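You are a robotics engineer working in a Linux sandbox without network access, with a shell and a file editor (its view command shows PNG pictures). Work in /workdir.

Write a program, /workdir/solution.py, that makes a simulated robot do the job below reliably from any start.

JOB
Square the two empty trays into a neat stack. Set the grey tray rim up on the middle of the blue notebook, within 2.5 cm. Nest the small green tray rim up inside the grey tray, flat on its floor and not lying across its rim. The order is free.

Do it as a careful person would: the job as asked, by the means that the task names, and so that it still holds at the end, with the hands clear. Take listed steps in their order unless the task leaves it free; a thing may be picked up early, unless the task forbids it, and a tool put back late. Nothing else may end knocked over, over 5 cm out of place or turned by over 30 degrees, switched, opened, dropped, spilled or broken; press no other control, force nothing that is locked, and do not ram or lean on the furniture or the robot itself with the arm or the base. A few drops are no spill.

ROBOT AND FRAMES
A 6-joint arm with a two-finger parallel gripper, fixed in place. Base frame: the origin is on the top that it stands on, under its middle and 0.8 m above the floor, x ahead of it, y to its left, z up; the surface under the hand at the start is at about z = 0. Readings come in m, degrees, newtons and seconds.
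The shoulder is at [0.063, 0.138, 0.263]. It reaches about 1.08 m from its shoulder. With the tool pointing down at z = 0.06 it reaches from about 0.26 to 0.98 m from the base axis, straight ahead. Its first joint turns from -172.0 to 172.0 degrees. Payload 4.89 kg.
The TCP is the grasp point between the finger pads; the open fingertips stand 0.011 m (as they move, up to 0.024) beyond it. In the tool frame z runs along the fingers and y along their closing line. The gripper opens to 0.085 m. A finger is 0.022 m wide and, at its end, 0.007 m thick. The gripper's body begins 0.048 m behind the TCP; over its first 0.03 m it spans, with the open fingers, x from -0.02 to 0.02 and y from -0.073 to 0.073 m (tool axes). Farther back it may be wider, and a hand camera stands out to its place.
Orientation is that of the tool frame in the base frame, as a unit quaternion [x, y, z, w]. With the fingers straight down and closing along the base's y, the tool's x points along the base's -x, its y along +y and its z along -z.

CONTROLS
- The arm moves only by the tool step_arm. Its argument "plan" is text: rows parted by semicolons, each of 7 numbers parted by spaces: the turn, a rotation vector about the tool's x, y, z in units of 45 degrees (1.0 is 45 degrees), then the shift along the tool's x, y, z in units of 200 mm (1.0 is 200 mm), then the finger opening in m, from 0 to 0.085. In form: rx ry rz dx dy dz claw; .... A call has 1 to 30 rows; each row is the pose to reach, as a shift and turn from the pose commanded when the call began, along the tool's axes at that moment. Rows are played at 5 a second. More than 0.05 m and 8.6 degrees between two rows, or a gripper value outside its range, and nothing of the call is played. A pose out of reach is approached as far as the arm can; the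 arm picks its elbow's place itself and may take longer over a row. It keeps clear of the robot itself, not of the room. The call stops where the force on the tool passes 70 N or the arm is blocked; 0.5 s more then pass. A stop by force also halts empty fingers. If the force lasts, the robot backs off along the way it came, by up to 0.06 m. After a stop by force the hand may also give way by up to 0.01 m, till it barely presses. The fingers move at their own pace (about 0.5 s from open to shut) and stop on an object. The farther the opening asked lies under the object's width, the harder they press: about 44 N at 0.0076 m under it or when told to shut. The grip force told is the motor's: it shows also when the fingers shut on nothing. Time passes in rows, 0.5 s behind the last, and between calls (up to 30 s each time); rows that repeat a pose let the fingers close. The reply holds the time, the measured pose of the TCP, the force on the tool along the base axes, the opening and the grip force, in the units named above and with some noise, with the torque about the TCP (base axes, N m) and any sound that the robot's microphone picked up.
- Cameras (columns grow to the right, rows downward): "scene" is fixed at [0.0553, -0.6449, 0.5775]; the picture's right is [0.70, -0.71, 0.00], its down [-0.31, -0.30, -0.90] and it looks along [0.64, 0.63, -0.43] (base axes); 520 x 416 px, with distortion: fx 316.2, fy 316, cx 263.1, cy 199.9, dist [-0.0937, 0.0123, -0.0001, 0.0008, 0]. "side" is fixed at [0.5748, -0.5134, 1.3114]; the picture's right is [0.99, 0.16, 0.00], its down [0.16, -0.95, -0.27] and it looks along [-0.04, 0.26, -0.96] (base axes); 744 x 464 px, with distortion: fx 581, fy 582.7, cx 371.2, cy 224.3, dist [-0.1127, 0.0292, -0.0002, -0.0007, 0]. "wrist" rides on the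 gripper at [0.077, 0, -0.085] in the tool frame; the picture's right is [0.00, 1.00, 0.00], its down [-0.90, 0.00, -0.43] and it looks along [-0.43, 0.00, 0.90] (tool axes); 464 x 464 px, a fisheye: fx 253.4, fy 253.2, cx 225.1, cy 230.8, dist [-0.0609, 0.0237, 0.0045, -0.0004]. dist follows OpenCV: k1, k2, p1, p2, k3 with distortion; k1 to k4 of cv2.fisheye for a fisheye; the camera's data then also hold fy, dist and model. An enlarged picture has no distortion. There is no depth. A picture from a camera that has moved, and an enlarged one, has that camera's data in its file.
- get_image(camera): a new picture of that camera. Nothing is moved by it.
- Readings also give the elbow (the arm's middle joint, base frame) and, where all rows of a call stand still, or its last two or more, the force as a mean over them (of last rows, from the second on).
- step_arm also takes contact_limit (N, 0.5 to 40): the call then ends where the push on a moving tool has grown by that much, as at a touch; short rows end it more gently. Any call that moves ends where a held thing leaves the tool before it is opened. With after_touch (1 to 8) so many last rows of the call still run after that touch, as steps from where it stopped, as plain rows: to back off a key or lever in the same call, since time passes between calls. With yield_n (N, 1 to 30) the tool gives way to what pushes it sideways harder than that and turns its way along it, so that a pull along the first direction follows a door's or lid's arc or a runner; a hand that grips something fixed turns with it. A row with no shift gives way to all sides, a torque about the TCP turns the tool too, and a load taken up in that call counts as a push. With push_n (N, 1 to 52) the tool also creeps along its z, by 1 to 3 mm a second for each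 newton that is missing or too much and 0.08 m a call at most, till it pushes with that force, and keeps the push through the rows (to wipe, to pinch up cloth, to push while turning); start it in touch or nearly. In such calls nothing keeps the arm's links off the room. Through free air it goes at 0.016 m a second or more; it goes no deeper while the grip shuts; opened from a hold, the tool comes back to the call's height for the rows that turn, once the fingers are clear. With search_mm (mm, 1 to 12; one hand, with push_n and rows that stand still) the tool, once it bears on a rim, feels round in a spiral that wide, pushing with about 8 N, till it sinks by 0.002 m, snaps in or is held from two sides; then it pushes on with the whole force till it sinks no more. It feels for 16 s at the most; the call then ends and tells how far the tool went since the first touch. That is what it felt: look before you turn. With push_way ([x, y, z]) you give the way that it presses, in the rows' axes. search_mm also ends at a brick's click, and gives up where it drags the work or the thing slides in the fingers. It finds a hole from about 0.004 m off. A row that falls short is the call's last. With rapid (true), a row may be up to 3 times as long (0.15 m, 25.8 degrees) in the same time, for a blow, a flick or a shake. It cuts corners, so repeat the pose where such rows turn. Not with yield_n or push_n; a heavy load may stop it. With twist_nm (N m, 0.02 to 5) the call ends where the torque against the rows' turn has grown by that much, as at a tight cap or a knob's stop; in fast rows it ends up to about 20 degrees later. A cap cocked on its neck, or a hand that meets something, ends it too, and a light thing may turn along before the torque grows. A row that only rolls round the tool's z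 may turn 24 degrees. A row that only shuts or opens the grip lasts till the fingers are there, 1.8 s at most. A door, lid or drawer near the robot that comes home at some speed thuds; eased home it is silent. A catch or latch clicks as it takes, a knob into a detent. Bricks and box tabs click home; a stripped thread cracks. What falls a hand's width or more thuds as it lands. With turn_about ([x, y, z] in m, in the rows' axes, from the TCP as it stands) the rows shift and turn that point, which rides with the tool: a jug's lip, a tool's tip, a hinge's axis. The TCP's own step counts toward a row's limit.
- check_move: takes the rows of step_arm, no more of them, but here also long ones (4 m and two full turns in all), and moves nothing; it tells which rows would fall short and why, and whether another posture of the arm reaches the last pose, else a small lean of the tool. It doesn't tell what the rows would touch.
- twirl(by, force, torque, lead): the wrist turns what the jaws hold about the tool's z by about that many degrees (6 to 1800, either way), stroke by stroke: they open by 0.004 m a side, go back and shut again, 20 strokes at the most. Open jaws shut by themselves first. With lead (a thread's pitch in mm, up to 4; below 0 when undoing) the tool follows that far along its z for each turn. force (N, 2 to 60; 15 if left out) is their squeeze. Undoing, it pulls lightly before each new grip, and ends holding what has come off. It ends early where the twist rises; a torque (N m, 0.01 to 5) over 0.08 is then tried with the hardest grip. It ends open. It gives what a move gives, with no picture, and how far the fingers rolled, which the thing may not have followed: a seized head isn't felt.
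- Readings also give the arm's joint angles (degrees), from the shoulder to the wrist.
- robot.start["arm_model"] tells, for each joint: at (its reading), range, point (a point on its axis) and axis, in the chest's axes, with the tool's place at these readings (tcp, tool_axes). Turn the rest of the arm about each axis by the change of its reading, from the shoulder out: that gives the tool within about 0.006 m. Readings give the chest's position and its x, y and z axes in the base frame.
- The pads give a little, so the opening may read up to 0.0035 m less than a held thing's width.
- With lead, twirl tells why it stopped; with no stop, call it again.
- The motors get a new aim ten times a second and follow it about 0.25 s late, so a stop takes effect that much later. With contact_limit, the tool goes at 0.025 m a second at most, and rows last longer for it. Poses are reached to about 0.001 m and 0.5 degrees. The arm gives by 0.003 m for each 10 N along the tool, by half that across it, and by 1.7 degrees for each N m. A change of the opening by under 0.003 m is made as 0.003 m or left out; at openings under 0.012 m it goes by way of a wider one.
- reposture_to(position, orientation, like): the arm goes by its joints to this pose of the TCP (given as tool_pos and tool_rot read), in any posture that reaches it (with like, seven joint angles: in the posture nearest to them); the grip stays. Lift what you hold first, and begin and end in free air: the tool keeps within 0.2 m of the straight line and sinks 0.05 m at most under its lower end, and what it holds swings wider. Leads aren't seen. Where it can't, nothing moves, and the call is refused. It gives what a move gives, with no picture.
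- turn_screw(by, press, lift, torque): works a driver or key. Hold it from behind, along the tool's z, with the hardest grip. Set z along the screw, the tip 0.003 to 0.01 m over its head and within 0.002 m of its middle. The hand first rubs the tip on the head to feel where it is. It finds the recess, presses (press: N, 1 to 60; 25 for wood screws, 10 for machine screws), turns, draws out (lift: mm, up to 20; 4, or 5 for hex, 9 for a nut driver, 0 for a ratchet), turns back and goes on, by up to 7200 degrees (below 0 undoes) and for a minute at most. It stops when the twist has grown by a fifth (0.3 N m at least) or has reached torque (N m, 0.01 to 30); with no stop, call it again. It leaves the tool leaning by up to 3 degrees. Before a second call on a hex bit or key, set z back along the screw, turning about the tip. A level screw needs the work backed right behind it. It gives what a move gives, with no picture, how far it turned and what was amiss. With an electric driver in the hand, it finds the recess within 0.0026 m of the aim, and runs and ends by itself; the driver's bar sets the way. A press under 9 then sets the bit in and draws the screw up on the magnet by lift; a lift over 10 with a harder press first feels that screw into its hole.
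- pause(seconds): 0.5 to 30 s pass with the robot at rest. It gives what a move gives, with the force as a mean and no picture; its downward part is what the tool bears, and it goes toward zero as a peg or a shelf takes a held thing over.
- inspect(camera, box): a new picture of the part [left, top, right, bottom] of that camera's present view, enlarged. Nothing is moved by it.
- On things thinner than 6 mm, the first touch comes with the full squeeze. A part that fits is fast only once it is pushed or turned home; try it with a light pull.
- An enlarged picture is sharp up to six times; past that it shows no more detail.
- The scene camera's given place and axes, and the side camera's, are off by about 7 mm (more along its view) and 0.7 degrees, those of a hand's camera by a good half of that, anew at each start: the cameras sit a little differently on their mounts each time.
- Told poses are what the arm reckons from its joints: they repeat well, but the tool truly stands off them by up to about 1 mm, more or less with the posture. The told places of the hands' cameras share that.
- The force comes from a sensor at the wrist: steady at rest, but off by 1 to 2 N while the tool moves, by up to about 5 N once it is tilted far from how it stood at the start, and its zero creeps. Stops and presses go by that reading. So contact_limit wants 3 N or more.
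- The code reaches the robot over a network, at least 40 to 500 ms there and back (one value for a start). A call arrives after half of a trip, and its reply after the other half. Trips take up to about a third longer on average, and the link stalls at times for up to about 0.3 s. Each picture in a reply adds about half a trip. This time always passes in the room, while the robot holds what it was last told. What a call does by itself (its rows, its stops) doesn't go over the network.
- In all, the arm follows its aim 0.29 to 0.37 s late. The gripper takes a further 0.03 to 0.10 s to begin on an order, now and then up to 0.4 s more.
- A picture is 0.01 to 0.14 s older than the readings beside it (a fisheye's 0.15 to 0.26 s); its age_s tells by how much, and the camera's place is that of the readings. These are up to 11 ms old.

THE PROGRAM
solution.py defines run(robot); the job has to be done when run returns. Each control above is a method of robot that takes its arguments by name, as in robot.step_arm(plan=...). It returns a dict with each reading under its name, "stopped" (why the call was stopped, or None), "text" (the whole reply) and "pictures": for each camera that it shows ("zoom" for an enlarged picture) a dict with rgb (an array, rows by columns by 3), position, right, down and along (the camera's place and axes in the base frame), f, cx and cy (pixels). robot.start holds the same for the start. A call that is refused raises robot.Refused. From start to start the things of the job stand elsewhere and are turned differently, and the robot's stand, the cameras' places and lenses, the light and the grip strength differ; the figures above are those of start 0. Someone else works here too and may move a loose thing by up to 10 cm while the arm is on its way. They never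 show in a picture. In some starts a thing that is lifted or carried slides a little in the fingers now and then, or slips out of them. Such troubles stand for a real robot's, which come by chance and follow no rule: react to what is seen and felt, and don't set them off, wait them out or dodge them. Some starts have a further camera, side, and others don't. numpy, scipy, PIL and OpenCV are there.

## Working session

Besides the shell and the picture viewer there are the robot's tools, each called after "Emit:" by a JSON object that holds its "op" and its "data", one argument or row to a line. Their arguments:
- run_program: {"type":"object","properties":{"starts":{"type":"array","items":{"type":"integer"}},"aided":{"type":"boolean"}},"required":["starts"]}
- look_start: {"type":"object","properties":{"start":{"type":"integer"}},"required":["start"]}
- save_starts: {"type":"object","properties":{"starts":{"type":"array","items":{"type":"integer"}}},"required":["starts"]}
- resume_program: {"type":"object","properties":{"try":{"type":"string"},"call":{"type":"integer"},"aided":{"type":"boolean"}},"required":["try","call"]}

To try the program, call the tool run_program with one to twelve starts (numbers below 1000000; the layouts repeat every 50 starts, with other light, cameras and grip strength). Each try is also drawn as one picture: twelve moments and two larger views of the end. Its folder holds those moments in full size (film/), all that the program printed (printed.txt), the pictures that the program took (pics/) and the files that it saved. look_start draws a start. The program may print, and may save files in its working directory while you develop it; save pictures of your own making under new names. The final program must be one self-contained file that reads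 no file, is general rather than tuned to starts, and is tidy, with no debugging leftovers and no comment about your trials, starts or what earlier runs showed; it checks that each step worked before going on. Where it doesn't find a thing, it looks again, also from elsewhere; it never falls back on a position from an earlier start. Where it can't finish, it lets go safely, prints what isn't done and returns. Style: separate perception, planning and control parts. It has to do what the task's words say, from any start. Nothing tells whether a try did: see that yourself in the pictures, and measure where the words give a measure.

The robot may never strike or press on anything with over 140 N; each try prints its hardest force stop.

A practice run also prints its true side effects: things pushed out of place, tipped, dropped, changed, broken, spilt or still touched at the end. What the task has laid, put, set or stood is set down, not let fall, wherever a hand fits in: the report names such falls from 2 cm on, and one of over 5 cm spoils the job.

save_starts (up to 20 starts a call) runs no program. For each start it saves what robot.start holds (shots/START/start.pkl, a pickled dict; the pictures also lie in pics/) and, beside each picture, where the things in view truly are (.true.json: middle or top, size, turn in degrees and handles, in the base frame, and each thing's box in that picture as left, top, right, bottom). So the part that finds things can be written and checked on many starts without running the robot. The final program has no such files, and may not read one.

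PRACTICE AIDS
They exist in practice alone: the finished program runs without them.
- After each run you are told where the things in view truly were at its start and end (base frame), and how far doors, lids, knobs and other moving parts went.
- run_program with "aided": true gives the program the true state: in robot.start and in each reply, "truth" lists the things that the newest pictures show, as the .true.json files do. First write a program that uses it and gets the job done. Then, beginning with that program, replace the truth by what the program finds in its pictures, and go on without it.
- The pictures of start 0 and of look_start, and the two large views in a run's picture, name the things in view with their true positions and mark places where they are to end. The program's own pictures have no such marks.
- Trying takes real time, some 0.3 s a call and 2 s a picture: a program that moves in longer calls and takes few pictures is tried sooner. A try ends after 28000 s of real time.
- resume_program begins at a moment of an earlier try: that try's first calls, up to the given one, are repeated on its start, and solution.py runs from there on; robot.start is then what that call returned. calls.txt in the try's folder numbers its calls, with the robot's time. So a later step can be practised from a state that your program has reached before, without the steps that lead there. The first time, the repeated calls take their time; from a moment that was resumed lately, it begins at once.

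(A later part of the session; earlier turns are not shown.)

Emit:
{"op": "run_program", "data": {
  "starts": [2,3,6,0,28,29],
  "aided": true
}}

```text
start 2: the program ran to its end; ended at 600 s after 618 calls; force stops 0; side effects: none; picture: runs/017_start2/film.png
truly, at the start (base frame, m): grey cell tray middle [0.3, -0.22, 0.008], turned 70.0 degrees; notebook middle [0.628, -0.256, 0.007], turned 124.0 degrees; green pass tray middle [0.305, -0.211, 0.023], turned 10.0 degrees; soldering iron middle [0.441, -0.023, 0.139], turned 94.0 degrees; helping hands bar middle [0.552, 0.056, 0.067], turned to 0.0 degrees (shut 0.0, open 35.0); alligator clip lever middle [0.499, 0.007, 0.058], turned to -0.2 degrees (shut -3.0, open 22.0); alligator clip middle [0.499, 0.021, 0.055], turned to -0.0 degrees (shut 0.0, open 90.0); alligator clip lever middle [0.612, 0.026, 0.063], turned to -0.1 degrees (shut 0.0, open 22.0); prototype circuit board middle [0.496, -0.017, 0.051], turned 2.0 degrees; alligator clip middle [0.612, 0.034, 0.06], turned to 0.0 degrees (shut 0.0, open 90.0); syringe plunger middle [0.522, 0.001, 0.017], slid to 0.0 (shut 0.0, open 0.027); helping hands stand middle [0.558, 0.065, 0.033], turned 0.0 degrees; solder paste syringe middle [0.578, 0.0, 0.015], turned 0.0 degrees; iron rest middle [0.398, 0.007, 0.099], turned 0.0 degrees; silicone work mat middle [0.5, 0.059, 0.006], turned 0.0 degrees; tweezers arm middle [0.566, -0.031, 0.007], turned to -0.0 degrees (shut 0.0, open 2.0)
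truly, at the end (base frame, m): grey cell tray middle [0.627, -0.254, 0.021], turned 33.0 degrees; notebook middle [0.628, -0.256, 0.007], turned 124.0 degrees; green pass tray middle [0.626, -0.255, 0.024], turned 33.0 degrees; antistatic brush middle [0.815, -0.082, 0.008], turned 0.0 degrees; tweezers middle [0.565, -0.033, 0.004], turned 0.0 degrees; hot plate switch middle [0.858, -0.058, 0.03], turned to -12.0 degrees (shut -12.0, open 12.0); tweezers arm middle [0.566, -0.031, 0.007], turned to -0.0 degrees (shut 0.0, open 2.0); alligator clip lever middle [0.612, 0.026, 0.063], turned to -0.1 degrees (shut 0.0, open 22.0); bare circuit board middle [0.503, -0.069, 0.004], turned -180.0 degrees; alligator clip middle [0.612, 0.034, 0.06], turned to 0.0 degrees (shut 0.0, open 90.0); solder paste syringe middle [0.578, 0.0, 0.015], turned 0.0 degrees; reflow hot plate middle [0.82, 0.01, 0.036], turned 0.0 degrees; prototype circuit board middle [0.496, -0.017, 0.051], turned 2.0 degrees; syringe plunger middle [0.522, 0.001, 0.017], slid to 0.0 (shut 0.0, open 0.027); board slide switch middle [0.489, -0.004, 0.054], slid to 0.0 (shut 0.0, open 0.002); alligator clip lever middle [0.499, 0.007, 0.058], turned to -0.2 degrees (shut -3.0, open 22.0)
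truly, parts that move: helping hands bar turns from 0 (shut) to 35 (open) degrees: 0 at the start, 0 to 0 on the way, 0 at the end; alligator clip lever turns from -3 (shut) to 22 (open) degrees: -0.2 at the start, -0.2 to -0.2 on the way, -0.2 at the end; alligator clip turns from 0 (shut) to 90 (open) degrees: -0 at the start, -0 to -0 on the way, -0 at the end; alligator clip lever turns from 0 (shut) to 22 (open) degrees: -0.1 at the start, -0.1 to -0.1 on the way, -0.1 at the end; alligator clip turns from 0 (shut) to 90 (open) degrees: 0 at the start, 0 to 0 on the way, 0 at the end; syringe plunger slides from 0 (shut) to 27 (open) mm: 0 at the start, 0 to 0 on the way, 0 at the end; tweezers arm turns from 0 (shut) to 2 (open) degrees: -0 at the start, -0 to -0 on the way, -0 at the end; alligator clip lever turns from -3 (shut) to 22 (open) degrees: -0.2 at the start, -0.2 to -0.2 on the way, -0.2 at the end
37 75.6 Setback: the green tray is not in the fingers.
74 108.6 Setback: the fingers do not come down round the green tray.
106 131.1 Setback: the fingers do not come down round the green tray.
138 153.8 Setback: the fingers do not come down round the green tray.
170 176.2 Setback: the fingers do not come down round the green tray.
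202 198.6 Setback: the fingers do not come down round the green tray.
234 221.1 Setback: the fingers do not come down round the green tray.
266 243.4 Setback: the fingers do not come down round the green tray.
298 266.2 Setback: the fingers do not come down round the green tray.
330 289.2 Setback: the fingers do not come down round the green tray.
362 311.6 Setback: the fingers do not come down round the green tray.
394 333.6 Setback: the fingers do not come down round the green tray.
426 356.2 Setback: the fingers do not come down round the green tray.
458 378.6 Setback: the fingers do not come down round the green tray.
490 401.6 Setback: the fingers do not come down round the green tray.
520 421.2 Setback: the arm fell short of its goal.
567 503.4 Setback: the grey tray is not in the fingers.
618 599.9 Done: the trays are nested and stand on the middle of the notebook.

start 3: the program ran to its end; ended at 259 s after 145 calls; force stops 0; side effects: none; picture: runs/017_start3/film.png
truly, at the start (base frame, m): grey cell tray middle [0.3, -0.22, 0.008], turned 70.0 degrees; notebook middle [0.646, -0.242, 0.007], turned 8.0 degrees; green pass tray middle [0.305, -0.211, 0.023], turned 10.0 degrees; alligator clip lever middle [0.612, 0.026, 0.063], turned to -0.1 degrees (shut 0.0, open 22.0); soldering iron middle [0.441, -0.023, 0.139], turned 94.0 degrees; helping hands bar middle [0.552, 0.056, 0.067], turned to 0.0 degrees (shut 0.0, open 35.0); alligator clip lever middle [0.499, 0.007, 0.058], turned to -0.2 degrees (shut -3.0, open 22.0); prototype circuit board middle [0.496, -0.017, 0.051], turned 2.0 degrees; alligator clip middle [0.499, 0.021, 0.055], turned to -0.0 degrees (shut 0.0, open 90.0); tweezers middle [0.565, -0.033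, 0.004], turned 0.0 degrees; tweezers arm middle [0.566, -0.031, 0.007], turned to -0.0 degrees (shut 0.0, open 2.0); solder paste syringe middle [0.578, 0.0, 0.015], turned 0.0 degrees; syringe plunger middle [0.522, 0.001, 0.017], slid to 0.0 (shut 0.0, open 0.027); bare circuit board middle [0.503, -0.069, 0.004], turned -180.0 degrees; helping hands stand middle [0.558, 0.065, 0.033], turned 0.0 degrees; reflow hot plate middle [0.82, 0.01, 0.036], turned 0.0 degrees
truly, at the end (base frame, m): grey cell tray middle [0.65, -0.243, 0.021], turned 98.0 degrees; notebook middle [0.646, -0.242, 0.007], turned 8.0 degrees; green pass tray middle [0.651, -0.246, 0.024], turned -82.0 degrees; tweezers middle [0.565, -0.033, 0.004], turned 0.0 degrees; bare circuit board middle [0.503, -0.069, 0.004], turned -180.0 degrees; antistatic brush middle [0.815, -0.082, 0.008], turned 0.0 degrees; tweezers arm middle [0.566, -0.031, 0.007], turned to -0.0 degrees (shut 0.0, open 2.0); hot plate switch middle [0.858, -0.058, 0.03], turned to -12.0 degrees (shut -12.0, open 12.0); alligator clip lever middle [0.612, 0.026, 0.063], turned to -0.1 degrees (shut 0.0, open 22.0); prototype circuit board middle [0.496, -0.017, 0.051], turned 2.0 degrees; solder paste syringe middle [0.578, 0.0, 0.015], turned 0.0 degrees; soldering iron middle [0.441, -0.023, 0.139], turned 94.0 degrees; syringe plunger middle [0.522, 0.001, 0.017], slid to 0.0 (shut 0.0, open 0.027); alligator clip lever middle [0.499, 0.007, 0.058], turned to -0.2 degrees (shut -3.0, open 22.0); reflow hot plate middle [0.82, 0.01, 0.036], turned 0.0 degrees; helping hands bar middle [0.552, 0.056, 0.067], turned to 0.0 degrees (shut 0.0, open 35.0)
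truly, parts that move: alligator clip lever turns from 0 (shut) to 22 (open) degrees: -0.1 at the start, -0.1 to -0.1 on the way, -0.1 at the end; helping hands bar turns from 0 (shut) to 35 (open) degrees: 0 at the start, 0 to 0 on the way, 0 at the end; alligator clip lever turns from -3 (shut) to 22 (open) degrees: -0.2 at the start, -0.2 to -0.2 on the way, -0.2 at the end; alligator clip turns from 0 (shut) to 90 (open) degrees: -0 at the start, -0 to -0 on the way, 0 at the end; tweezers arm turns from 0 (shut) to 2 (open) degrees: -0 at the start, -0 to -0 on the way, -0 at the end; syringe plunger slides from 0 (shut) to 27 (open) mm: 0 at the start, 0 to 0 on the way, 0 at the end; alligator clip lever turns from -3 (shut) to 22 (open) degrees: -0.2 at the start, -0.2 to -0.2 on the way, -0.2 at the end; temperature dial turns from -120 (shut) to 120 (open) degrees: -120 at the start, -120 to -120 on the way, -120 at the end
32 68.7 Setback: the arm was stopped on its way.
48 90.4 Setback: the arm was stopped on its way.
94 169.1 Setback: the grey tray is not in the fingers.
145 258.7 Done: the trays are nested and stand on the middle of the notebook.

start 6: the program ran to its end; ended at 449 s after 647 calls; force stops 0; side effects: none; picture: runs/017_start6/film.png
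truly, at the start (base frame, m): grey cell tray middle [0.3, -0.22, 0.008], turned 70.0 degrees; notebook middle [0.591, -0.26, 0.007], turned 179.0 degrees; green pass tray middle [0.305, -0.211, 0.023], turned 10.0 degrees; helping hands bar middle [0.552, 0.056, 0.067], turned to 0.0 degrees (shut 0.0, open 35.0); alligator clip middle [0.612, 0.034, 0.06], turned to 0.0 degrees (shut 0.0, open 90.0); alligator clip lever middle [0.612, 0.026, 0.063], turned to -0.1 degrees (shut 0.0, open 22.0); alligator clip middle [0.499, 0.021, 0.055], turned to -0.0 degrees (shut 0.0, open 90.0); helping hands stand middle [0.558, 0.065, 0.033], turned 0.0 degrees; alligator clip lever middle [0.499, 0.007, 0.058], turned to -0.2 degrees (shut -3.0, open 22.0); soldering iron middle [0.441, -0.023, 0.139], turned 94.0 degrees; copper wire spool middle [0.556, 0.169, 0.012], turned 0.0 degrees; prototype circuit board middle [0.496, -0.017, 0.051], turned 2.0 degrees; used solder braid middle [0.518, 0.161, 0.004], turned 0.0 degrees; solder paste syringe middle [0.578, 0.0, 0.015], turned 0.0 degrees; silicone work mat middle [0.5, 0.059, 0.006], turned 0.0 degrees; syringe plunger middle [0.522, 0.001, 0.017], slid to 0.0 (shut 0.0, open 0.027)
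truly, at the end (base frame, m): grey cell tray middle [0.3, -0.22, 0.008], turned 70.0 degrees; notebook middle [0.591, -0.26, 0.007], turned 179.0 degrees; green pass tray middle [0.257, -0.128, 0.017], turned 9.0 degrees; soldering iron middle [0.441, -0.023, 0.139], turned 94.0 degrees; iron rest middle [0.398, 0.007, 0.099], turned 0.0 degrees; bare circuit board middle [0.503, -0.069, 0.004], turned -180.0 degrees; prototype circuit board middle [0.496, -0.017, 0.051], turned 2.0 degrees; resistor middle [0.481, -0.036, 0.004], turned 0.0 degrees; iron cord middle [0.164, -0.014, 0.051]; alligator clip lever middle [0.499, 0.007, 0.058], turned to -0.2 degrees (shut -3.0, open 22.0); alligator clip middle [0.499, 0.021, 0.055], turned to -0.0 degrees (shut 0.0, open 90.0); syringe plunger middle [0.522, 0.001, 0.017], slid to 0.0 (shut 0.0, open 0.027); tweezers arm middle [0.566, -0.031, 0.007], turned to -0.0 degrees (shut 0.0, open 2.0); tweezers middle [0.565, -0.033, 0.004], turned 0.0 degrees; solder paste syringe middle [0.578, 0.0, 0.015], turned 0.0 degrees; helping hands bar middle [0.552, 0.056, 0.067], turned to 0.0 degrees (shut 0.0, open 35.0)
truly, parts that move: helping hands bar turns from 0 (shut) to 35 (open) degrees: 0 at the start, 0 to 0 on the way, 0 at the end; alligator clip turns from 0 (shut) to 90 (open) degrees: 0 at the start, 0 to 0 on the way, 0 at the end; alligator clip lever turns from 0 (shut) to 22 (open) degrees: -0.1 at the start, -0.1 to -0.1 on the way, -0.1 at the end; alligator clip turns from 0 (shut) to 90 (open) degrees: -0 at the start, -0 to -0 on the way, -0 at the end; alligator clip lever turns from -3 (shut) to 22 (open) degrees: -0.2 at the start, -0.2 to -0.2 on the way, -0.2 at the end; syringe plunger slides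 from 0 (shut) to 27 (open) mm: 0 at the start, 0 to 0 on the way, 0 at the end; tweezers arm turns from 0 (shut) to 2 (open) degrees: -0 at the start, -0 to -0 on the way, -0 at the end; alligator clip lever turns from -3 (shut) to 22 (open) degrees: -0.2 at the start, -0.2 to -0.2 on the way, -0.2 at the end
43 86.4 Setback: the green tray is not in the fingers.
79 110.5 Setback: the fingers do not come down round the green tray.
112 130.0 Setback: the fingers do not come down round the green tray.
145 149.0 Setback: the fingers do not come down round the green tray.
178 168.3 Setback: the fingers do not come down round the green tray.
211 187.7 Setback: the fingers do not come down round the green tray.
244 206.8 Setback: the fingers do not come down round the green tray.
277 225.8 Setback: the fingers do not come down round the green tray.
310 245.5 Setback: the fingers do not come down round the green tray.
343 264.8 Setback: the fingers do not come down round the green tray.
376 283.7 Setback: the fingers do not come down round the green tray.
409 302.9 Setback: the fingers do not come down round the green tray.
442 321.8 Setback: the fingers do not come down round the green tray.
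475 341.1 Setback: the fingers do not come down round the green tray.
508 360.5 Setback: the fingers do not come down round the green tray.
541 379.5 Setback: the fingers do not come down round the green tray.
574 398.8 Setback: the fingers do not come down round the green tray.
607 418.0 Setback: the fingers do not come down round the green tray.
640 437.0 Setback: the fingers do not come down round the green tray.
647 449.4 Not done: the green tray is not seen flat inside the grey tray.
647 449.4 Not done: the grey tray is not seen on the middle of the notebook.

start 0: the program ran to its end; ended at 117 s after 74 calls; force stops 0; side effects: none; picture: runs/017_start0/film.png
truly, at the start (base frame, m): grey cell tray middle [0.4, -0.22, 0.008], turned 70.0 degrees; notebook middle [0.806, -0.235, 0.007], turned 75.0 degrees; green pass tray middle [0.405, -0.211, 0.023], turned 10.0 degrees; soldering iron middle [0.541, -0.023, 0.139], turned 94.0 degrees; helping hands bar middle [0.652, 0.056, 0.067], turned to 0.0 degrees (shut 0.0, open 35.0); extractor arm middle [0.364, 0.226, 0.257], turned to 0.0 degrees (shut 0.0, open 40.0); alligator clip middle [0.599, 0.021, 0.055], turned to -0.0 degrees (shut 0.0, open 90.0); alligator clip lever middle [0.599, 0.007, 0.058], turned to -0.2 degrees (shut -3.0, open 22.0); alligator clip lever middle [0.712, 0.026, 0.063], turned to -0.1 degrees (shut 0.0, open 22.0); alligator clip middle [0.712, 0.034, 0.06], turned to 0.0 degrees (shut 0.0, open 90.0); prototype circuit board middle [0.596, -0.017, 0.051], turned 2.0 degrees; helping hands stand middle [0.658, 0.065, 0.033], turned 0.0 degrees; screwdriver middle [0.576, 0.185, 0.013], turned 0.0 degrees; copper wire spool middle [0.656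, 0.169, 0.012], turned 0.0 degrees; used solder braid middle [0.618, 0.161, 0.004], turned 0.0 degrees; silicone work mat middle [0.6, 0.059, 0.006], turned 0.0 degrees
truly, at the end (base frame, m): grey cell tray middle [0.809, -0.233, 0.021], turned 165.0 degrees; notebook middle [0.806, -0.235, 0.007], turned 75.0 degrees; green pass tray middle [0.805, -0.233, 0.024], turned 165.0 degrees; antistatic brush middle [0.915, -0.082, 0.008], turned 0.0 degrees; hot plate switch middle [0.958, -0.058, 0.03], turned to -12.0 degrees (shut -12.0, open 12.0); reflow hot plate middle [0.92, 0.01, 0.036], turned 0.0 degrees; tweezers middle [0.665, -0.033, 0.004], turned 0.0 degrees; alligator clip lever middle [0.712, 0.026, 0.063], turned to -0.1 degrees (shut 0.0, open 22.0); tweezers arm middle [0.666, -0.031, 0.007], turned to -0.0 degrees (shut 0.0, open 2.0); alligator clip middle [0.712, 0.034, 0.06], turned to 0.0 degrees (shut 0.0, open 90.0); solder paste syringe middle [0.678, 0.0, 0.015], turned 0.0 degrees; bare circuit board middle [0.603, -0.069, 0.004], turned -180.0 degrees; test key middle [1.145, -0.07, 0.022], slid to -0.0 (shut 0.0, open 0.002); test jig lid middle [1.11, -0.005, 0.051], turned to -0.0 degrees (shut 0.0, open 100.0); board test jig middle [1.11, -0.015, 0.027], turned 0.0 degrees; prototype circuit board middle [0.596, -0.017, 0.051], turned 2.0 degrees
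truly, parts that move: helping hands bar turns from 0 (shut) to 35 (open) degrees: 0 at the start, 0 to 0 on the way, 0 at the end; extractor arm turns from 0 (shut) to 40 (open) degrees: 0 at the start, 0 to 0 on the way, 0 at the end; alligator clip turns from 0 (shut) to 90 (open) degrees: -0 at the start, -0 to -0 on the way, -0 at the end; alligator clip lever turns from -3 (shut) to 22 (open) degrees: -0.2 at the start, -0.2 to -0.2 on the way, -0.2 at the end; alligator clip lever turns from 0 (shut) to 22 (open) degrees: -0.1 at the start, -0.1 to -0.1 on the way, -0.1 at the end; alligator clip turns from 0 (shut) to 90 (open) degrees: 0 at the start, 0 to 0 on the way, 0 at the end; syringe plunger slides from 0 (shut) to 27 (open) mm: 0 at the start, 0 to 0 on the way, 0 at the end; tweezers arm turns from 0 (shut) to 2 (open) degrees: -0 at the start, -0 to -0 on the way, -0 at the end
74 117.0 Done: the trays are nested and stand on the middle of the notebook.

start 28: the program ran to its end; ended at 133 s after 74 calls; force stops 0; side effects: none; picture: runs/017_start28/film.png
truly, at the start (base frame, m): grey cell tray middle [0.35, -0.22, 0.008], turned 70.0 degrees; notebook middle [0.694, -0.259, 0.007], turned 29.0 degrees; green pass tray middle [0.355, -0.211, 0.023], turned 10.0 degrees
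truly, at the end (base frame, m): grey cell tray middle [0.697, -0.258, 0.021], turned 119.0 degrees; notebook middle [0.694, -0.259, 0.007], turned 29.0 degrees; green pass tray middle [0.696, -0.256, 0.024], turned 119.0 degrees; antistatic brush middle [0.865, -0.082, 0.008], turned 0.0 degrees; tweezers middle [0.615, -0.033, 0.004], turned 0.0 degrees; bare circuit board middle [0.553, -0.069, 0.004], turned -180.0 degrees; tweezers arm middle [0.616, -0.031, 0.007], turned to -0.0 degrees (shut 0.0, open 2.0); hot plate switch middle [0.908, -0.058, 0.03], turned to -12.0 degrees (shut -12.0, open 12.0); alligator clip lever middle [0.662, 0.026, 0.063], turned to -0.1 degrees (shut 0.0, open 22.0); solder paste syringe middle [0.628, 0.0, 0.015], turned 0.0 degrees; prototype circuit board middle [0.546, -0.017, 0.051], turned 2.0 degrees; reflow hot plate middle [0.87, 0.01, 0.036], turned 0.0 degrees; syringe plunger middle [0.572, 0.001, 0.017], slid to 0.0 (shut 0.0, open 0.027); soldering iron middle [0.491, -0.023, 0.139], turned 94.0 degrees; alligator clip lever middle [0.549, 0.007, 0.058], turned to -0.2 degrees (shut -3.0, open 22.0); alligator clip middle [0.549, 0.021, 0.055], turned to -0.0 degrees (shut 0.0, open 90.0)
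truly, parts that move: alligator clip lever turns from -3 (shut) to 22 (open) degrees: -0.2 at the start, -0.2 to -0.2 on the way, -0.2 at the end; tweezers arm turns from 0 (shut) to 2 (open) degrees: -0 at the start, -0 to -0 on the way, -0 at the end; alligator clip turns from 0 (shut) to 90 (open) degrees: -0 at the start, -0 to -0 on the way, -0 at the end; syringe plunger slides from 0 (shut) to 27 (open) mm: 0 at the start, 0 to 0 on the way, 0 at the end; alligator clip lever turns from 0 (shut) to 22 (open) degrees: -0.1 at the start, -0.1 to -0.1 on the way, -0.1 at the end; alligator clip lever turns from -3 (shut) to 22 (open) degrees: -0.2 at the start, -0.2 to -0.2 on the way, -0.2 at the end; helping hands bar turns from 0 (shut) to 35 (open) degrees: 0 at the start, 0 to 0 on the way, 0 at the end; hot plate switch turns from -12 (shut) to 12 (open) degrees: -12 at the start, -12 to -12 on the way, -12 at the end
74 133.4 Done: the trays are nested and stand on the middle of the notebook.

start 29: the program ran to its end; ended at 121 s after 68 calls; force stops 0; side effects: none; picture: runs/017_start29/film.png
truly, at the start (base frame, m): grey cell tray middle [0.35, -0.22, 0.008], turned 70.0 degrees; notebook middle [0.714, -0.238, 0.007], turned -95.0 degrees; green pass tray middle [0.355, -0.211, 0.023], turned 10.0 degrees; soldering iron middle [0.491, -0.023, 0.139], turned 94.0 degrees; iron rest middle [0.448, 0.007, 0.099], turned 0.0 degrees; prototype circuit board middle [0.546, -0.017, 0.051], turned 2.0 degrees; alligator clip middle [0.549, 0.021, 0.055], turned to -0.0 degrees (shut 0.0, open 90.0); bare circuit board middle [0.553, -0.069, 0.004], turned -180.0 degrees; helping hands bar middle [0.602, 0.056, 0.067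], turned to 0.0 degrees (shut 0.0, open 35.0); tweezers arm middle [0.616, -0.031, 0.007], turned to -0.0 degrees (shut 0.0, open 2.0); solder paste syringe middle [0.628, 0.0, 0.015], turned 0.0 degrees; tweezers middle [0.615, -0.033, 0.004], turned 0.0 degrees; silicone work mat middle [0.55, 0.059, 0.006], turned 0.0 degrees; iron cord middle [0.214, -0.014, 0.051]; helping hands stand middle [0.608, 0.065, 0.033], turned 0.0 degrees; extractor arm middle [0.314, 0.226, 0.257], turned to 0.0 degrees (shut 0.0, open 40.0)
truly, at the end (base frame, m): grey cell tray middle [0.715, -0.241, 0.021], turned 175.0 degrees; notebook middle [0.714, -0.238, 0.007], turned -95.0 degrees; green pass tray middle [0.711, -0.241, 0.024], turned 175.0 degrees; antistatic brush middle [0.865, -0.082, 0.008], turned 0.0 degrees; hot plate switch middle [0.908, -0.058, 0.03], turned to -12.0 degrees (shut -12.0, open 12.0); tweezers middle [0.615, -0.033, 0.004], turned 0.0 degrees; reflow hot plate middle [0.87, 0.01, 0.036], turned 0.0 degrees; tweezers arm middle [0.616, -0.031, 0.007], turned to -0.0 degrees (shut 0.0, open 2.0); alligator clip lever middle [0.662, 0.026, 0.063], turned to -0.1 degrees (shut 0.0, open 22.0); alligator clip middle [0.662, 0.034, 0.06], turned to 0.0 degrees (shut 0.0, open 90.0); bare circuit board middle [0.553, -0.069, 0.004], turned -180.0 degrees; solder paste syringe middle [0.628, 0.0, 0.015], turned 0.0 degrees; prototype circuit board middle [0.546, -0.017, 0.051], turned 2.0 degrees; chip inductor middle [0.576, -0.005, 0.004], turned 0.0 degrees; syringe plunger middle [0.572, 0.001, 0.017], slid to 0.0 (shut 0.0, open 0.027); resistor middle [0.531, -0.036, 0.004], turned 0.0 degrees
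truly, parts that move: alligator clip turns from 0 (shut) to 90 (open) degrees: -0 at the start, -0 to -0 on the way, 0 at the end; helping hands bar turns from 0 (shut) to 35 (open) degrees: 0 at the start, 0 to 0 on the way, 0 at the end; tweezers arm turns from 0 (shut) to 2 (open) degrees: -0 at the start, -0 to -0 on the way, -0 at the end; extractor arm turns from 0 (shut) to 40 (open) degrees: 0 at the start, 0 to 0 on the way, 0 at the end; alligator clip lever turns from -3 (shut) to 22 (open) degrees: -0.2 at the start, -0.2 to -0.2 on the way, -0.2 at the end; alligator clip lever turns from -3 (shut) to 22 (open) degrees: -0.2 at the start, -0.2 to -0.2 on the way, -0.2 at the end; alligator clip lever turns from 0 (shut) to 22 (open) degrees: -0.1 at the start, -0.1 to -0.1 on the way, -0.1 at the end; alligator clip lever turns from 0 (shut) to 22 (open) degrees: -0.1 at the start, -0.1 to -0.1 on the way, -0.1 at the end
68 120.9 Done: the trays are nested and stand on the middle of the notebook.
```

```bash
cd /workdir && ls && wc -l src/*.py && cat build.sh && cat tr.sh
```

```text
build.sh
ev.py
exp2.py
exp3.py
f1.py
lg.py
lib.py
mont.py
pics
runs
shots
solution.py
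src
src_v1
start0
t1.py
t10.py
t11.py
t12.py
t13.py
t14.py
t15.py
t16.py
t2.py
t3.py
t4.py
t5.py
t6.py
t7.py
t8.py
t9.py
tab.py
tr.sh
view
  107 src/a_head.py
  332 src/b_percept.py
  230 src/c_plan.py
  199 src/d_control.py
  180 src/e_job.py
   96 src/z_dev.py
 1144 total
#!/bin/sh
cd /workdir
cat src/a_head.py src/b_percept.py src/c_plan.py src/d_control.py src/e_job.py > solution.py
if [ "$1" = dev ]; then cat src/z_dev.py >> solution.py; echo "_FAULTS = {}" >> solution.py; [ -n "$2" ] && cat $2 >> solution.py; fi
python3 -c "import solution" && wc -l solution.py
#!/bin/sh
# compact trace: tr.sh run from to
awk -v a=$2 -v b=$3 '{ if ($1 ~ /^[0-9]+$/) n=$1; if (n>=a && n<=b) print }' runs/$1/trace.txt | sed -e 's#inspect/##; s#advance/##; s#/travel/move##; s#; the commanded pose now.*##; s# rows [0-9]*##; s#image wrist.* \(\#[0-9]*\)#pic \1#' | cut -c1-${4:-190}
```

```bash
cd /workdir && cat src/a_head.py src/b_percept.py
```

```text
"""Nest the green tray in the grey tray and stand the pair on the middle of the notebook.

Perception fits the outlines of the three things in the hand camera's pictures, planning turns
their poses into views, grasps and goals, control moves the arm, and the job ties them together
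in a loop of looking, acting and checking. Lengths are in metres and angles in degrees.
"""
from collections import namedtuple
from contextlib import suppress
from itertools import product

import cv2
import numpy as np
from scipy.optimize import least_squares
from scipy.spatial.transform import Rotation

# ------------------------------------------------------------------------------------------------
# Geometry
# ------------------------------------------------------------------------------------------------

# A thing's frame lies in the middle of its underside, with x along its length and z up.
Shape = namedtuple("Shape", "name length width height")
GREEN = Shape("green tray", 0.100, 0.070, 0.014)
GREY = Shape("grey tray", 0.130, 0.080, 0.016)
BOOK = Shape("notebook", 0.210, 0.149, 0.013)
WALL = 0.003
FLOOR = 0.0035
UP = np.array([0.0, 0.0, 1.0])

# The hand's frame lies at the TCP, with y along the closing line and z up the fingers.
HAND_TO_TOOL = np.diag([-1.0, 1.0, -1.0])
CAMERA_ON_HAND = np.array([-0.077, 0.0, 0.085])
FINGER_HALF_WIDTH = 0.011
FULL_OPENING = 0.085


class Pose:
    """A rigid frame: an origin and a matrix whose columns are its axes."""

    def __init__(self, origin=(0.0, 0.0, 0.0), axes=None):
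        self.origin = np.array(origin, float)
        self.axes = np.eye(3) if axes is None else np.array(axes, float)

    @classmethod
    def level(cls, origin, yaw=0.0):
        return cls(origin, Rotation.from_euler("z", yaw, degrees=True).as_matrix())

    @classmethod
    def of_vector(cls, vector):
        """The pose given by a shift and a rotation vector in degrees."""
        return cls(vector[:3], Rotation.from_rotvec(np.array(vector[3:]), degrees=True).as_matrix())

    def __matmul__(self, other):
        return Pose(self.apply(other.origin), self.axes @ other.axes)

    def apply(self, points):
        return np.asarray(points) @ self.axes.T + self.origin

    def inverse(self):
        return Pose(-self.axes.T @ self.origin, self.axes.T)

    def shifted(self, shift):
        return Pose(self.origin + shift, self.axes)

    def at_height(self, z):
        return Pose([*self.origin[:2], z], self.axes)

    def levelled(self):
        return Pose.level(self.origin, self.yaw)

    @property
    def turn(self):
        return Rotation.from_matrix(self.axes).as_rotvec(degrees=True)

    @property
    def yaw(self):
        return np.degrees(np.arctan2(self.axes[1, 0], self.axes[0, 0]))

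    @property
    def tilt(self):
        return np.degrees(np.arccos(min(1.0, abs(self.axes[2, 2]))))


def wrap(angle, period=360.0):
    return (angle + period / 2) % period - period / 2


def heading(yaw):
    return np.array([np.cos(np.radians(yaw)), np.sin(np.radians(yaw)), 0.0])


def apart(first, second):
    """The level distance between two poses."""
    return np.linalg.norm((first.origin - second.origin)[:2])


def box(shape):
    """The corners of the box that holds a thing, in its own frame."""
    corners = np.array(list(product((-0.5, 0.5), (-0.5, 0.5), (0.0, 1.0))))
    return corners * [shape.length, shape.width, shape.height]


def fingertip_reach(opening):
    """How far the fingertips stand beyond the TCP; they swing on links as the gripper shuts."""
    link = 0.057
    return 0.024 - link + np.sqrt(link ** 2 - (opening / 2 - 0.006) ** 2)


# ------------------------------------------------------------------------------------------------
# Perception
# ------------------------------------------------------------------------------------------------

Colours = namedtuple("Colours", "green blue wood grey pale")
Edges = namedtuple("Edges", "view points tangents rays visible")
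Sighting = namedtuple("Sighting", "pose agreeing support")

EDGE_ROUNDING = 0.001
FOOT_INSET = 0.0012
EDGE_NOISE = 0.5  # pixels
GOOD_SUPPORT = 0.8
FAIR_SUPPORT = 0.6
FEWEST_POINTS = 30

# How far a guessed pose may be off: along its x, y and z, then about them.
MOUNT_DOUBT = np.array([0.004, 0.004, 0.006, 0.4, 0.4, 0.4])
FREE = np.array([0.05, 0.05, 0.03, 15.0, 15.0, 30.0])
LEVEL = np.array([0.05, 0.05, 0.03, 0.05, 0.05, 30.0])
FLAT = np.array([0.05, 0.05, 0.0003, 0.05, 0.05, 30.0])
GRIPPED = np.array([0.01, 0.0002, 0.004, 0.1, 5.0, 0.1])


def classify(rgb):
    """Sort pixels into the colours of the things, the bench's wood, and pale floor or glare."""
    r, g, b = rgb[..., 0], rgb[..., 1], rgb[..., 2]
    high, low = rgb.max(-1), rgb.min(-1)
    scale = high + 14.0
    green = (g - np.maximum(r, b)) / scale > 0.13
    blue = (b - np.maximum(r, g)) / scale > np.interp(high, (130, 200), (0.16, 0.07))
    blue &= g - r < 0.52 * (b - r)
    wood = ((r - b) / scale > 0.3) & (r > 0.97 * g) & (g > b)
    plain = ((high - low) / scale < 0.3) & ~green & ~blue
    return Colours(green, blue, wood, plain & (high <= 190), plain & (high > 190))


def outline_cues(shape, rgb):
    """A signal that falls across the thing's outline, and what may lie inside and outside it."""
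    r, g, b = rgb[..., 0], rgb[..., 1], rgb[..., 2]
    colours = classify(rgb)
    if shape is GREEN:
        return g - (r + b) / 2, colours.green, ~colours.green
    if shape is BOOK:
        return b - np.maximum(r, g), colours.blue, ~colours.blue
    high, low = rgb.max(-1), rgb.min(-1)
    tinted = colours.wood & (high - low < 0.42 * high) & (high < 160)
    return (np.minimum(low, 150.0) - high, colours.grey | tinted,
            (colours.wood & ~tinted) | colours.blue | colours.pale)


def gripper_hulls(opening):
    """Convex pieces that cover the gripper, in the hand's frame."""
    tip, pad = -fingertip_reach(opening), opening / 2
    sections = [(0.0125, pad - 0.001, pad + 0.011, tip - 0.001),
                (0.0135, pad - 0.001, pad + 0.019, tip + 0.036),
                (0.0150, pad - 0.003, pad + 0.033, tip + 0.044),
                (0.0200, 0.0, 0.052 + pad / 2, 0.068),
                (0.0400, 0.0, 0.060, 0.088)]
    hulls = [np.array([[x * half, side * y, z] for half, inner, outer, z in pair
                       for x in (-1, 1) for y in (inner, outer)])
             for pair in zip(sections, sections[1:]) for side in (-1, 1)]
    return hulls + [np.array(list(product((-0.02, 0.02), (-0.03, 0.03), (0.045, 0.088))))]


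class View:
    """A picture with its camera. The mount is the hand camera's offset from its told place."""

    def __init__(self, picture, mount=Pose(), hand=None, opening=0.0):
        self.rgb = picture["rgb"].astype(np.float32)
        axes = np.array([picture["right"], picture["down"], picture["along"]]).T
        self.told = Pose(picture["position"], Rotation.from_matrix(axes).as_matrix())
        self.mount = mount
        self.focal = np.array([picture["f"], picture.get("fy", picture["f"])])
        self.centre = np.array([picture["cx"], picture["cy"]])
        self.fisheye = picture.get("model") == "fisheye"
        self.dist = np.array(picture.get("dist", np.zeros(5)), float)
        self.clear = (cv2.blur(self.rgb.max(-1), (5, 5)) > 3).astype(np.uint8)
        if hand is not None:
            for hull in gripper_hulls(opening):
                self.hide(hand.apply(hull))

    @property
    def camera(self):
        return self.told @ self.mount

    def project(self, points):
        x, y, z = np.moveaxis(self.camera.inverse().apply(points), -1, 0)
        radius = np.maximum(np.hypot(x, y), 1e-9)
        angle = np.arctan2(radius, z)
        if self.fisheye:
            gain = self._bend(angle) / radius
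            u, v = x * gain, y * gain
        else:
            k1, k2, p1, p2, k3 = self.dist
            x, y = x / np.maximum(z, 1e-6), y / np.maximum(z, 1e-6)
            r2 = x * x + y * y
            gain = 1 + r2 * (k1 + r2 * (k2 + r2 * k3))
            u = x * gain + 2 * p1 * x * y + p2 * (r2 + 2 * x * x)
            v = y * gain + 2 * p2 * x * y + p1 * (r2 + 2 * y * y)
        pixels = np.stack([u, v], -1) * self.focal + self.centre
        pixels[angle > (1.7 if self.fisheye else 1.0)] = -1000.0
        return pixels

    def rays(self, pixels):
        """Unit rays through pixels of the hand camera, in that camera's frame."""
        flat = (pixels - self.centre) / self.focal
        radius = np.maximum(np.linalg.norm(flat, axis=-1), 1e-9)
        angles = np.linspace(0.0, 1.5, 600)
        angle = np.interp(radius, self._bend(angles), angles)
        return np.column_stack([flat * (np.sin(angle) / radius)[:, None], np.cos(angle)])

    def _bend(self, angle):
        return angle * np.polyval([*self.dist[3::-1], 1.0], angle ** 2)

    def sample(self, pixels):
        """The colours at a grid of pixels, and whether the scene shows there."""
        pixels = pixels.astype(np.float32)
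        return (cv2.remap(self.rgb, pixels, None, cv2.INTER_LINEAR),
                cv2.remap(self.clear, pixels, None, cv2.INTER_NEAREST) > 0)

    def hide(self, hull):
        """Mark the part of the picture behind a convex body as showing nothing."""
        share = np.linspace(0.0, 1.0, 5)[:, None, None, None]
        pixels = self.project((hull[:, None] * share + hull[None] * (1 - share)).reshape(-1, 3))
        pixels = pixels[pixels[:, 0] > -1000.0]
        if len(pixels) > 2:
            cv2.fillConvexPoly(self.clear, cv2.convexHull(pixels.round().astype(np.int32)), 0)


def search(view, shape, around, span):
    """The level pose near a point where the thing's colours best fill its footprint, or None.

    The footprint scores for the thing's colours inside it and for other colours around it.
    """
    cell = max(0.002, span / 110)
    steps = np.arange(-span - shape.length * 0.7, span + shape.length * 0.7, cell)
    x, y = np.meshgrid(around[0] + steps, around[1] + steps)
    top = np.full_like(x, around[2] + shape.height)
    rgb, clear = view.sample(view.project(np.stack([x, y, top], -1)))
    green, blue, wood, grey, pale = (layer.astype(np.float32) for layer in classify(rgb))
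    if shape is GREEN:
        within, without = 2 * green - 1, 1 - 2 * green
    elif shape is GREY:
        within, without = 3 * grey + 2.5 * green - 2, wood + blue + 0.5 * green - grey
    else:
        within, without = 2 * blue + green + pale + 0.6 * grey - 1, 1 - 2 * blue
    within, without = within * clear, without * clear
    near = np.hypot(x - around[0], y - around[1]) < span + shape.length / 2
    margin = max(0.012, 2.5 * cell)
    half = int((np.hypot(shape.length, shape.width) / 2 + 1.5 * margin) / cell)
    u, v = np.meshgrid(*[np.arange(-half, half + 1) * cell] * 2)
    best, found = (0.55 if shape is BOOK else 1.0), None
    for yaw in range(0, 180, 4):
        c, s, _ = heading(yaw)
        out = np.maximum(abs(u * c + v * s) - shape.length / 2, abs(v * c - u * s) - shape.width / 2)
        inner = (out < 0).astype(np.float32)
        ring = ((out >= 0) & (out < margin)).astype(np.float32)
        inside = cv2.filter2D(within, -1, inner / inner.sum(), borderType=cv2.BORDER_CONSTANT)
        outside = cv2.filter2D(without, -1, ring / ring.sum(), borderType=cv2.BORDER_CONSTANT)
        score = np.where(near & (inside > 0.15), inside + outside, 0.0)
        place = np.unravel_index(score.argmax(), score.shape)
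        if score[place] > best:
            best, found = score[place], Pose.level([x[place], y[place], around[2]], yaw)
    return found


def outline(shape, eye):
    """Points on the straight edges that bound the thing as seen from a point in its frame."""
    half = np.array([shape.length, shape.width, 0.0]) / 2
    points, tangents = [], []
    for normal in np.array([[1.0, 0, 0], [0, 1.0, 0], [-1.0, 0, 0], [0, -1.0, 0]]):
        tangent = np.cross(UP, normal)
        out, along = abs(half @ normal) - EDGE_ROUNDING, abs(half @ tangent) - 0.009
        rim = normal * out + UP * (shape.height - EDGE_ROUNDING)
        foot = normal * (out - FOOT_INSET) + UP * EDGE_ROUNDING
        wall_shows = shape is not BOOK and np.cross(tangent, rim - foot) @ (eye - rim) > 0
        for offset in np.linspace(-along, along, int(along / shape.length * 60)):
            points.append((foot if wall_shows else rim) + tangent * offset)
            tangents.append(tangent)
    return np.array(points), np.array(tangents)


def find_edges(view, shape, pose, reach):
    """Look across the expected outline, reach pixels to either side, for where it truly lies."""
    points, tangents = outline(shape, pose.inverse().apply(view.camera.origin))
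    pixels = view.project(pose.apply(points))
    along = view.project(pose.apply(points + 0.001 * tangents)) - pixels
    along /= np.maximum(np.linalg.norm(along, axis=1, keepdims=True), 1e-9)
    across = np.column_stack([-along[:, 1], along[:, 0]])
    offsets = np.arange(-reach - 3, reach + 3.1, 0.5)
    lines = pixels[:, None] + across[:, None] * offsets[:, None]
    samples = [view.sample(lines + along[:, None] * side) for side in (-1.0, 0.0, 1.0)]
    rgb, clear = np.mean([rgb for rgb, _ in samples], 0), samples[1][1]
    signal, inner, outer = outline_cues(shape, rgb)
    fall = signal[:, 5:-7] - signal[:, 7:-5]
    offsets = offsets[6:-6]
    valid = (inner[:, 2:-10] & (inner[:, :-12] | inner[:, 4:-8]) & outer[:, 10:-2] & outer[:, 12:]
             & clear[:, :-12] & clear[:, 12:] & (fall > 3))
    score = np.where(valid, np.sqrt(abs(fall)) * np.exp(-0.5 * (offsets / reach) ** 2), 0.0)
    peak = offsets[score.argmax(1)]
    for _ in range(3):
        if shape is GREEN:  # its walls mirror the wood, so place the edge by plain contrast
            rows, at = np.arange(len(peak)), np.abs(offsets - peak[:, None]).argmin(1) + 6
            contrast = rgb[rows, at - 4] - rgb[rows, at + 4]
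            fall = ((rgb[:, 5:-7] - rgb[:, 7:-5]) * contrast[:, None]).sum(-1)
        weight = np.maximum(fall, 0) ** 2 * (abs(offsets - peak[:, None]) < 1.8) + 1e-9
        peak = weight @ offsets / weight.sum(1)
    middle = clear.shape[1] // 2
    visible = clear[:, middle - 6] & clear[:, middle + 6]
    if shape is not GREEN:
        visible &= ~classify(rgb[:, middle - 2:middle + 3]).green.any(1)
    found = visible & valid.any(1)
    rays = view.rays(pixels + across * peak[:, None])
    return Edges(view, points[found], tangents[found], rays[found], visible.sum())


def misfit(edges, pose, mount):
    """How many pixels outside the outline of the thing at this pose each found edge point lies."""
    camera = pose.inverse() @ edges.view.told @ mount
    sight = edges.points - camera.origin
    normal = np.cross(sight, edges.tangents)
    distance = np.linalg.norm(normal, axis=1)
    rays = edges.rays @ camera.axes.T
    angle = (normal * rays).sum(1) / distance - EDGE_ROUNDING / np.linalg.norm(sight, axis=1)
    return angle * edges.view.focal[0]


def soften(pixels):
    """Residuals whose squares are a Cauchy loss, so that stray edge points count for little."""
    scaled = pixels / EDGE_NOISE
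    return np.sign(scaled) * np.sqrt(2.0 * np.log1p(scaled ** 2 / 2.0))


def judge(edges, pose, mount):
    """Count the edge points that agree with a pose; its support is their share of those in view."""
    agreeing = (abs(misfit(edges, pose, mount)) < 1.5).sum()
    return Sighting(pose, agreeing, agreeing / max(edges.visible, FEWEST_POINTS))


def fit(view, shape, guess, doubt, pivot=None, reaches=(14, 9, 5, 3)):
    """Fit a thing's pose to its outline; doubt is how far the guess may be off about the pivot."""
    pivot = pivot or guess
    change = np.zeros(6)

    def posed(change):
        return pivot @ Pose.of_vector(change * doubt) @ pivot.inverse() @ guess

    for reach in reaches:
        edges = find_edges(view, shape, posed(change), reach)
        slack = max(1.0, reach / 3)

        def residuals(change):
            return np.concatenate([soften(misfit(edges, posed(change), view.mount) / slack), change])

        change = least_squares(residuals, change, method="lm", max_nfev=140).x
    return judge(edges, posed(change), view.mount)


def fit_resting(view, shape, guess):
    """Fit a thing that lies still: level, unless its outline shows a clear tilt."""
    if shape is BOOK:
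        return fit(view, shape, guess, FLAT)
    free = fit(view, shape, guess, FREE)
    level = fit(view, shape, free.pose.levelled(), LEVEL, reaches=(6, 4, 3))
    return free if 3.5 < free.pose.tilt < 30 and free.agreeing >= level.agreeing else level


def best_of(sightings):
    return max(sightings, key=lambda sighting: sighting.agreeing)


def recognise(view, shape, guess, span=0.14):
    """The best fit of a thing, at its guessed pose or within a span around it."""
    guesses = (guess, search(view, shape, guess.origin, span))
    return best_of(fit_resting(view, shape, pose) for pose in guesses if pose)


def still_there(view, shape, pose):
    """Whether a thing shows at the pose that was measured before."""
    seen = fit(view, shape, pose, FLAT)
    return (seen.support > FAIR_SUPPORT and apart(seen.pose, pose) < 0.0035
            and abs(wrap(seen.pose.yaw - pose.yaw)) < 4)


def crowding(views, points):
    """The share of points in space that clutter may fill: no view sees bare ground past them."""
    bare, shown = np.zeros((2, len(points)), bool)
    for view in views:
        rgb, clear = view.sample(view.project(points)[None])
        colours = classify(rgb)
        ground = colours.wood | colours.blue | colours.green | colours.pale
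        ground |= colours.grey & (rgb.max(-1) > 110)
        bare |= (clear & ground)[0]
        shown |= clear[0]
    return np.mean(shown & ~bare)


def calibrate(views, guesses):
    """Fit the hand camera's mount together with the things that several views of theirs show.

    guesses maps each shape to its rough pose and the doubt in that. Returns the mount and the
    support in the view that agrees least.
    """
    shapes = list(guesses)
    change = np.zeros(6 + 6 * len(shapes))

    def unpack(change):
        mount, *rest = change.reshape(-1, 6)
        return Pose.of_vector(mount * MOUNT_DOUBT), [
            guesses[shape][0] @ Pose.of_vector(part * guesses[shape][1])
            for shape, part in zip(shapes, rest)]

    for reach in (18, 12, 6, 3, 3):
        mount, poses = unpack(change)
        for view in views:
            view.mount = mount
        edge_sets = [(index, find_edges(view, shape, poses[index], reach))
                     for index, shape in enumerate(shapes) for view in views]
        slack = max(1.0, reach / 3)

        def residuals(change):
            mount, poses = unpack(change)
            return np.concatenate([soften(misfit(edges, poses[index], mount) / slack)
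                                   for index, edges in edge_sets] + [change])

        change = least_squares(residuals, change, method="lm", max_nfev=400).x
    mount, poses = unpack(change)
    agreeing = [judge(edges, poses[index], mount).agreeing for index, edges in edge_sets]
    visible = [edges.visible for _, edges in edge_sets]
    agreeing, visible = np.reshape([agreeing, visible], (2, len(shapes), -1)).sum(1)
    return mount, min(agreeing / np.maximum(visible, FEWEST_POINTS))
```

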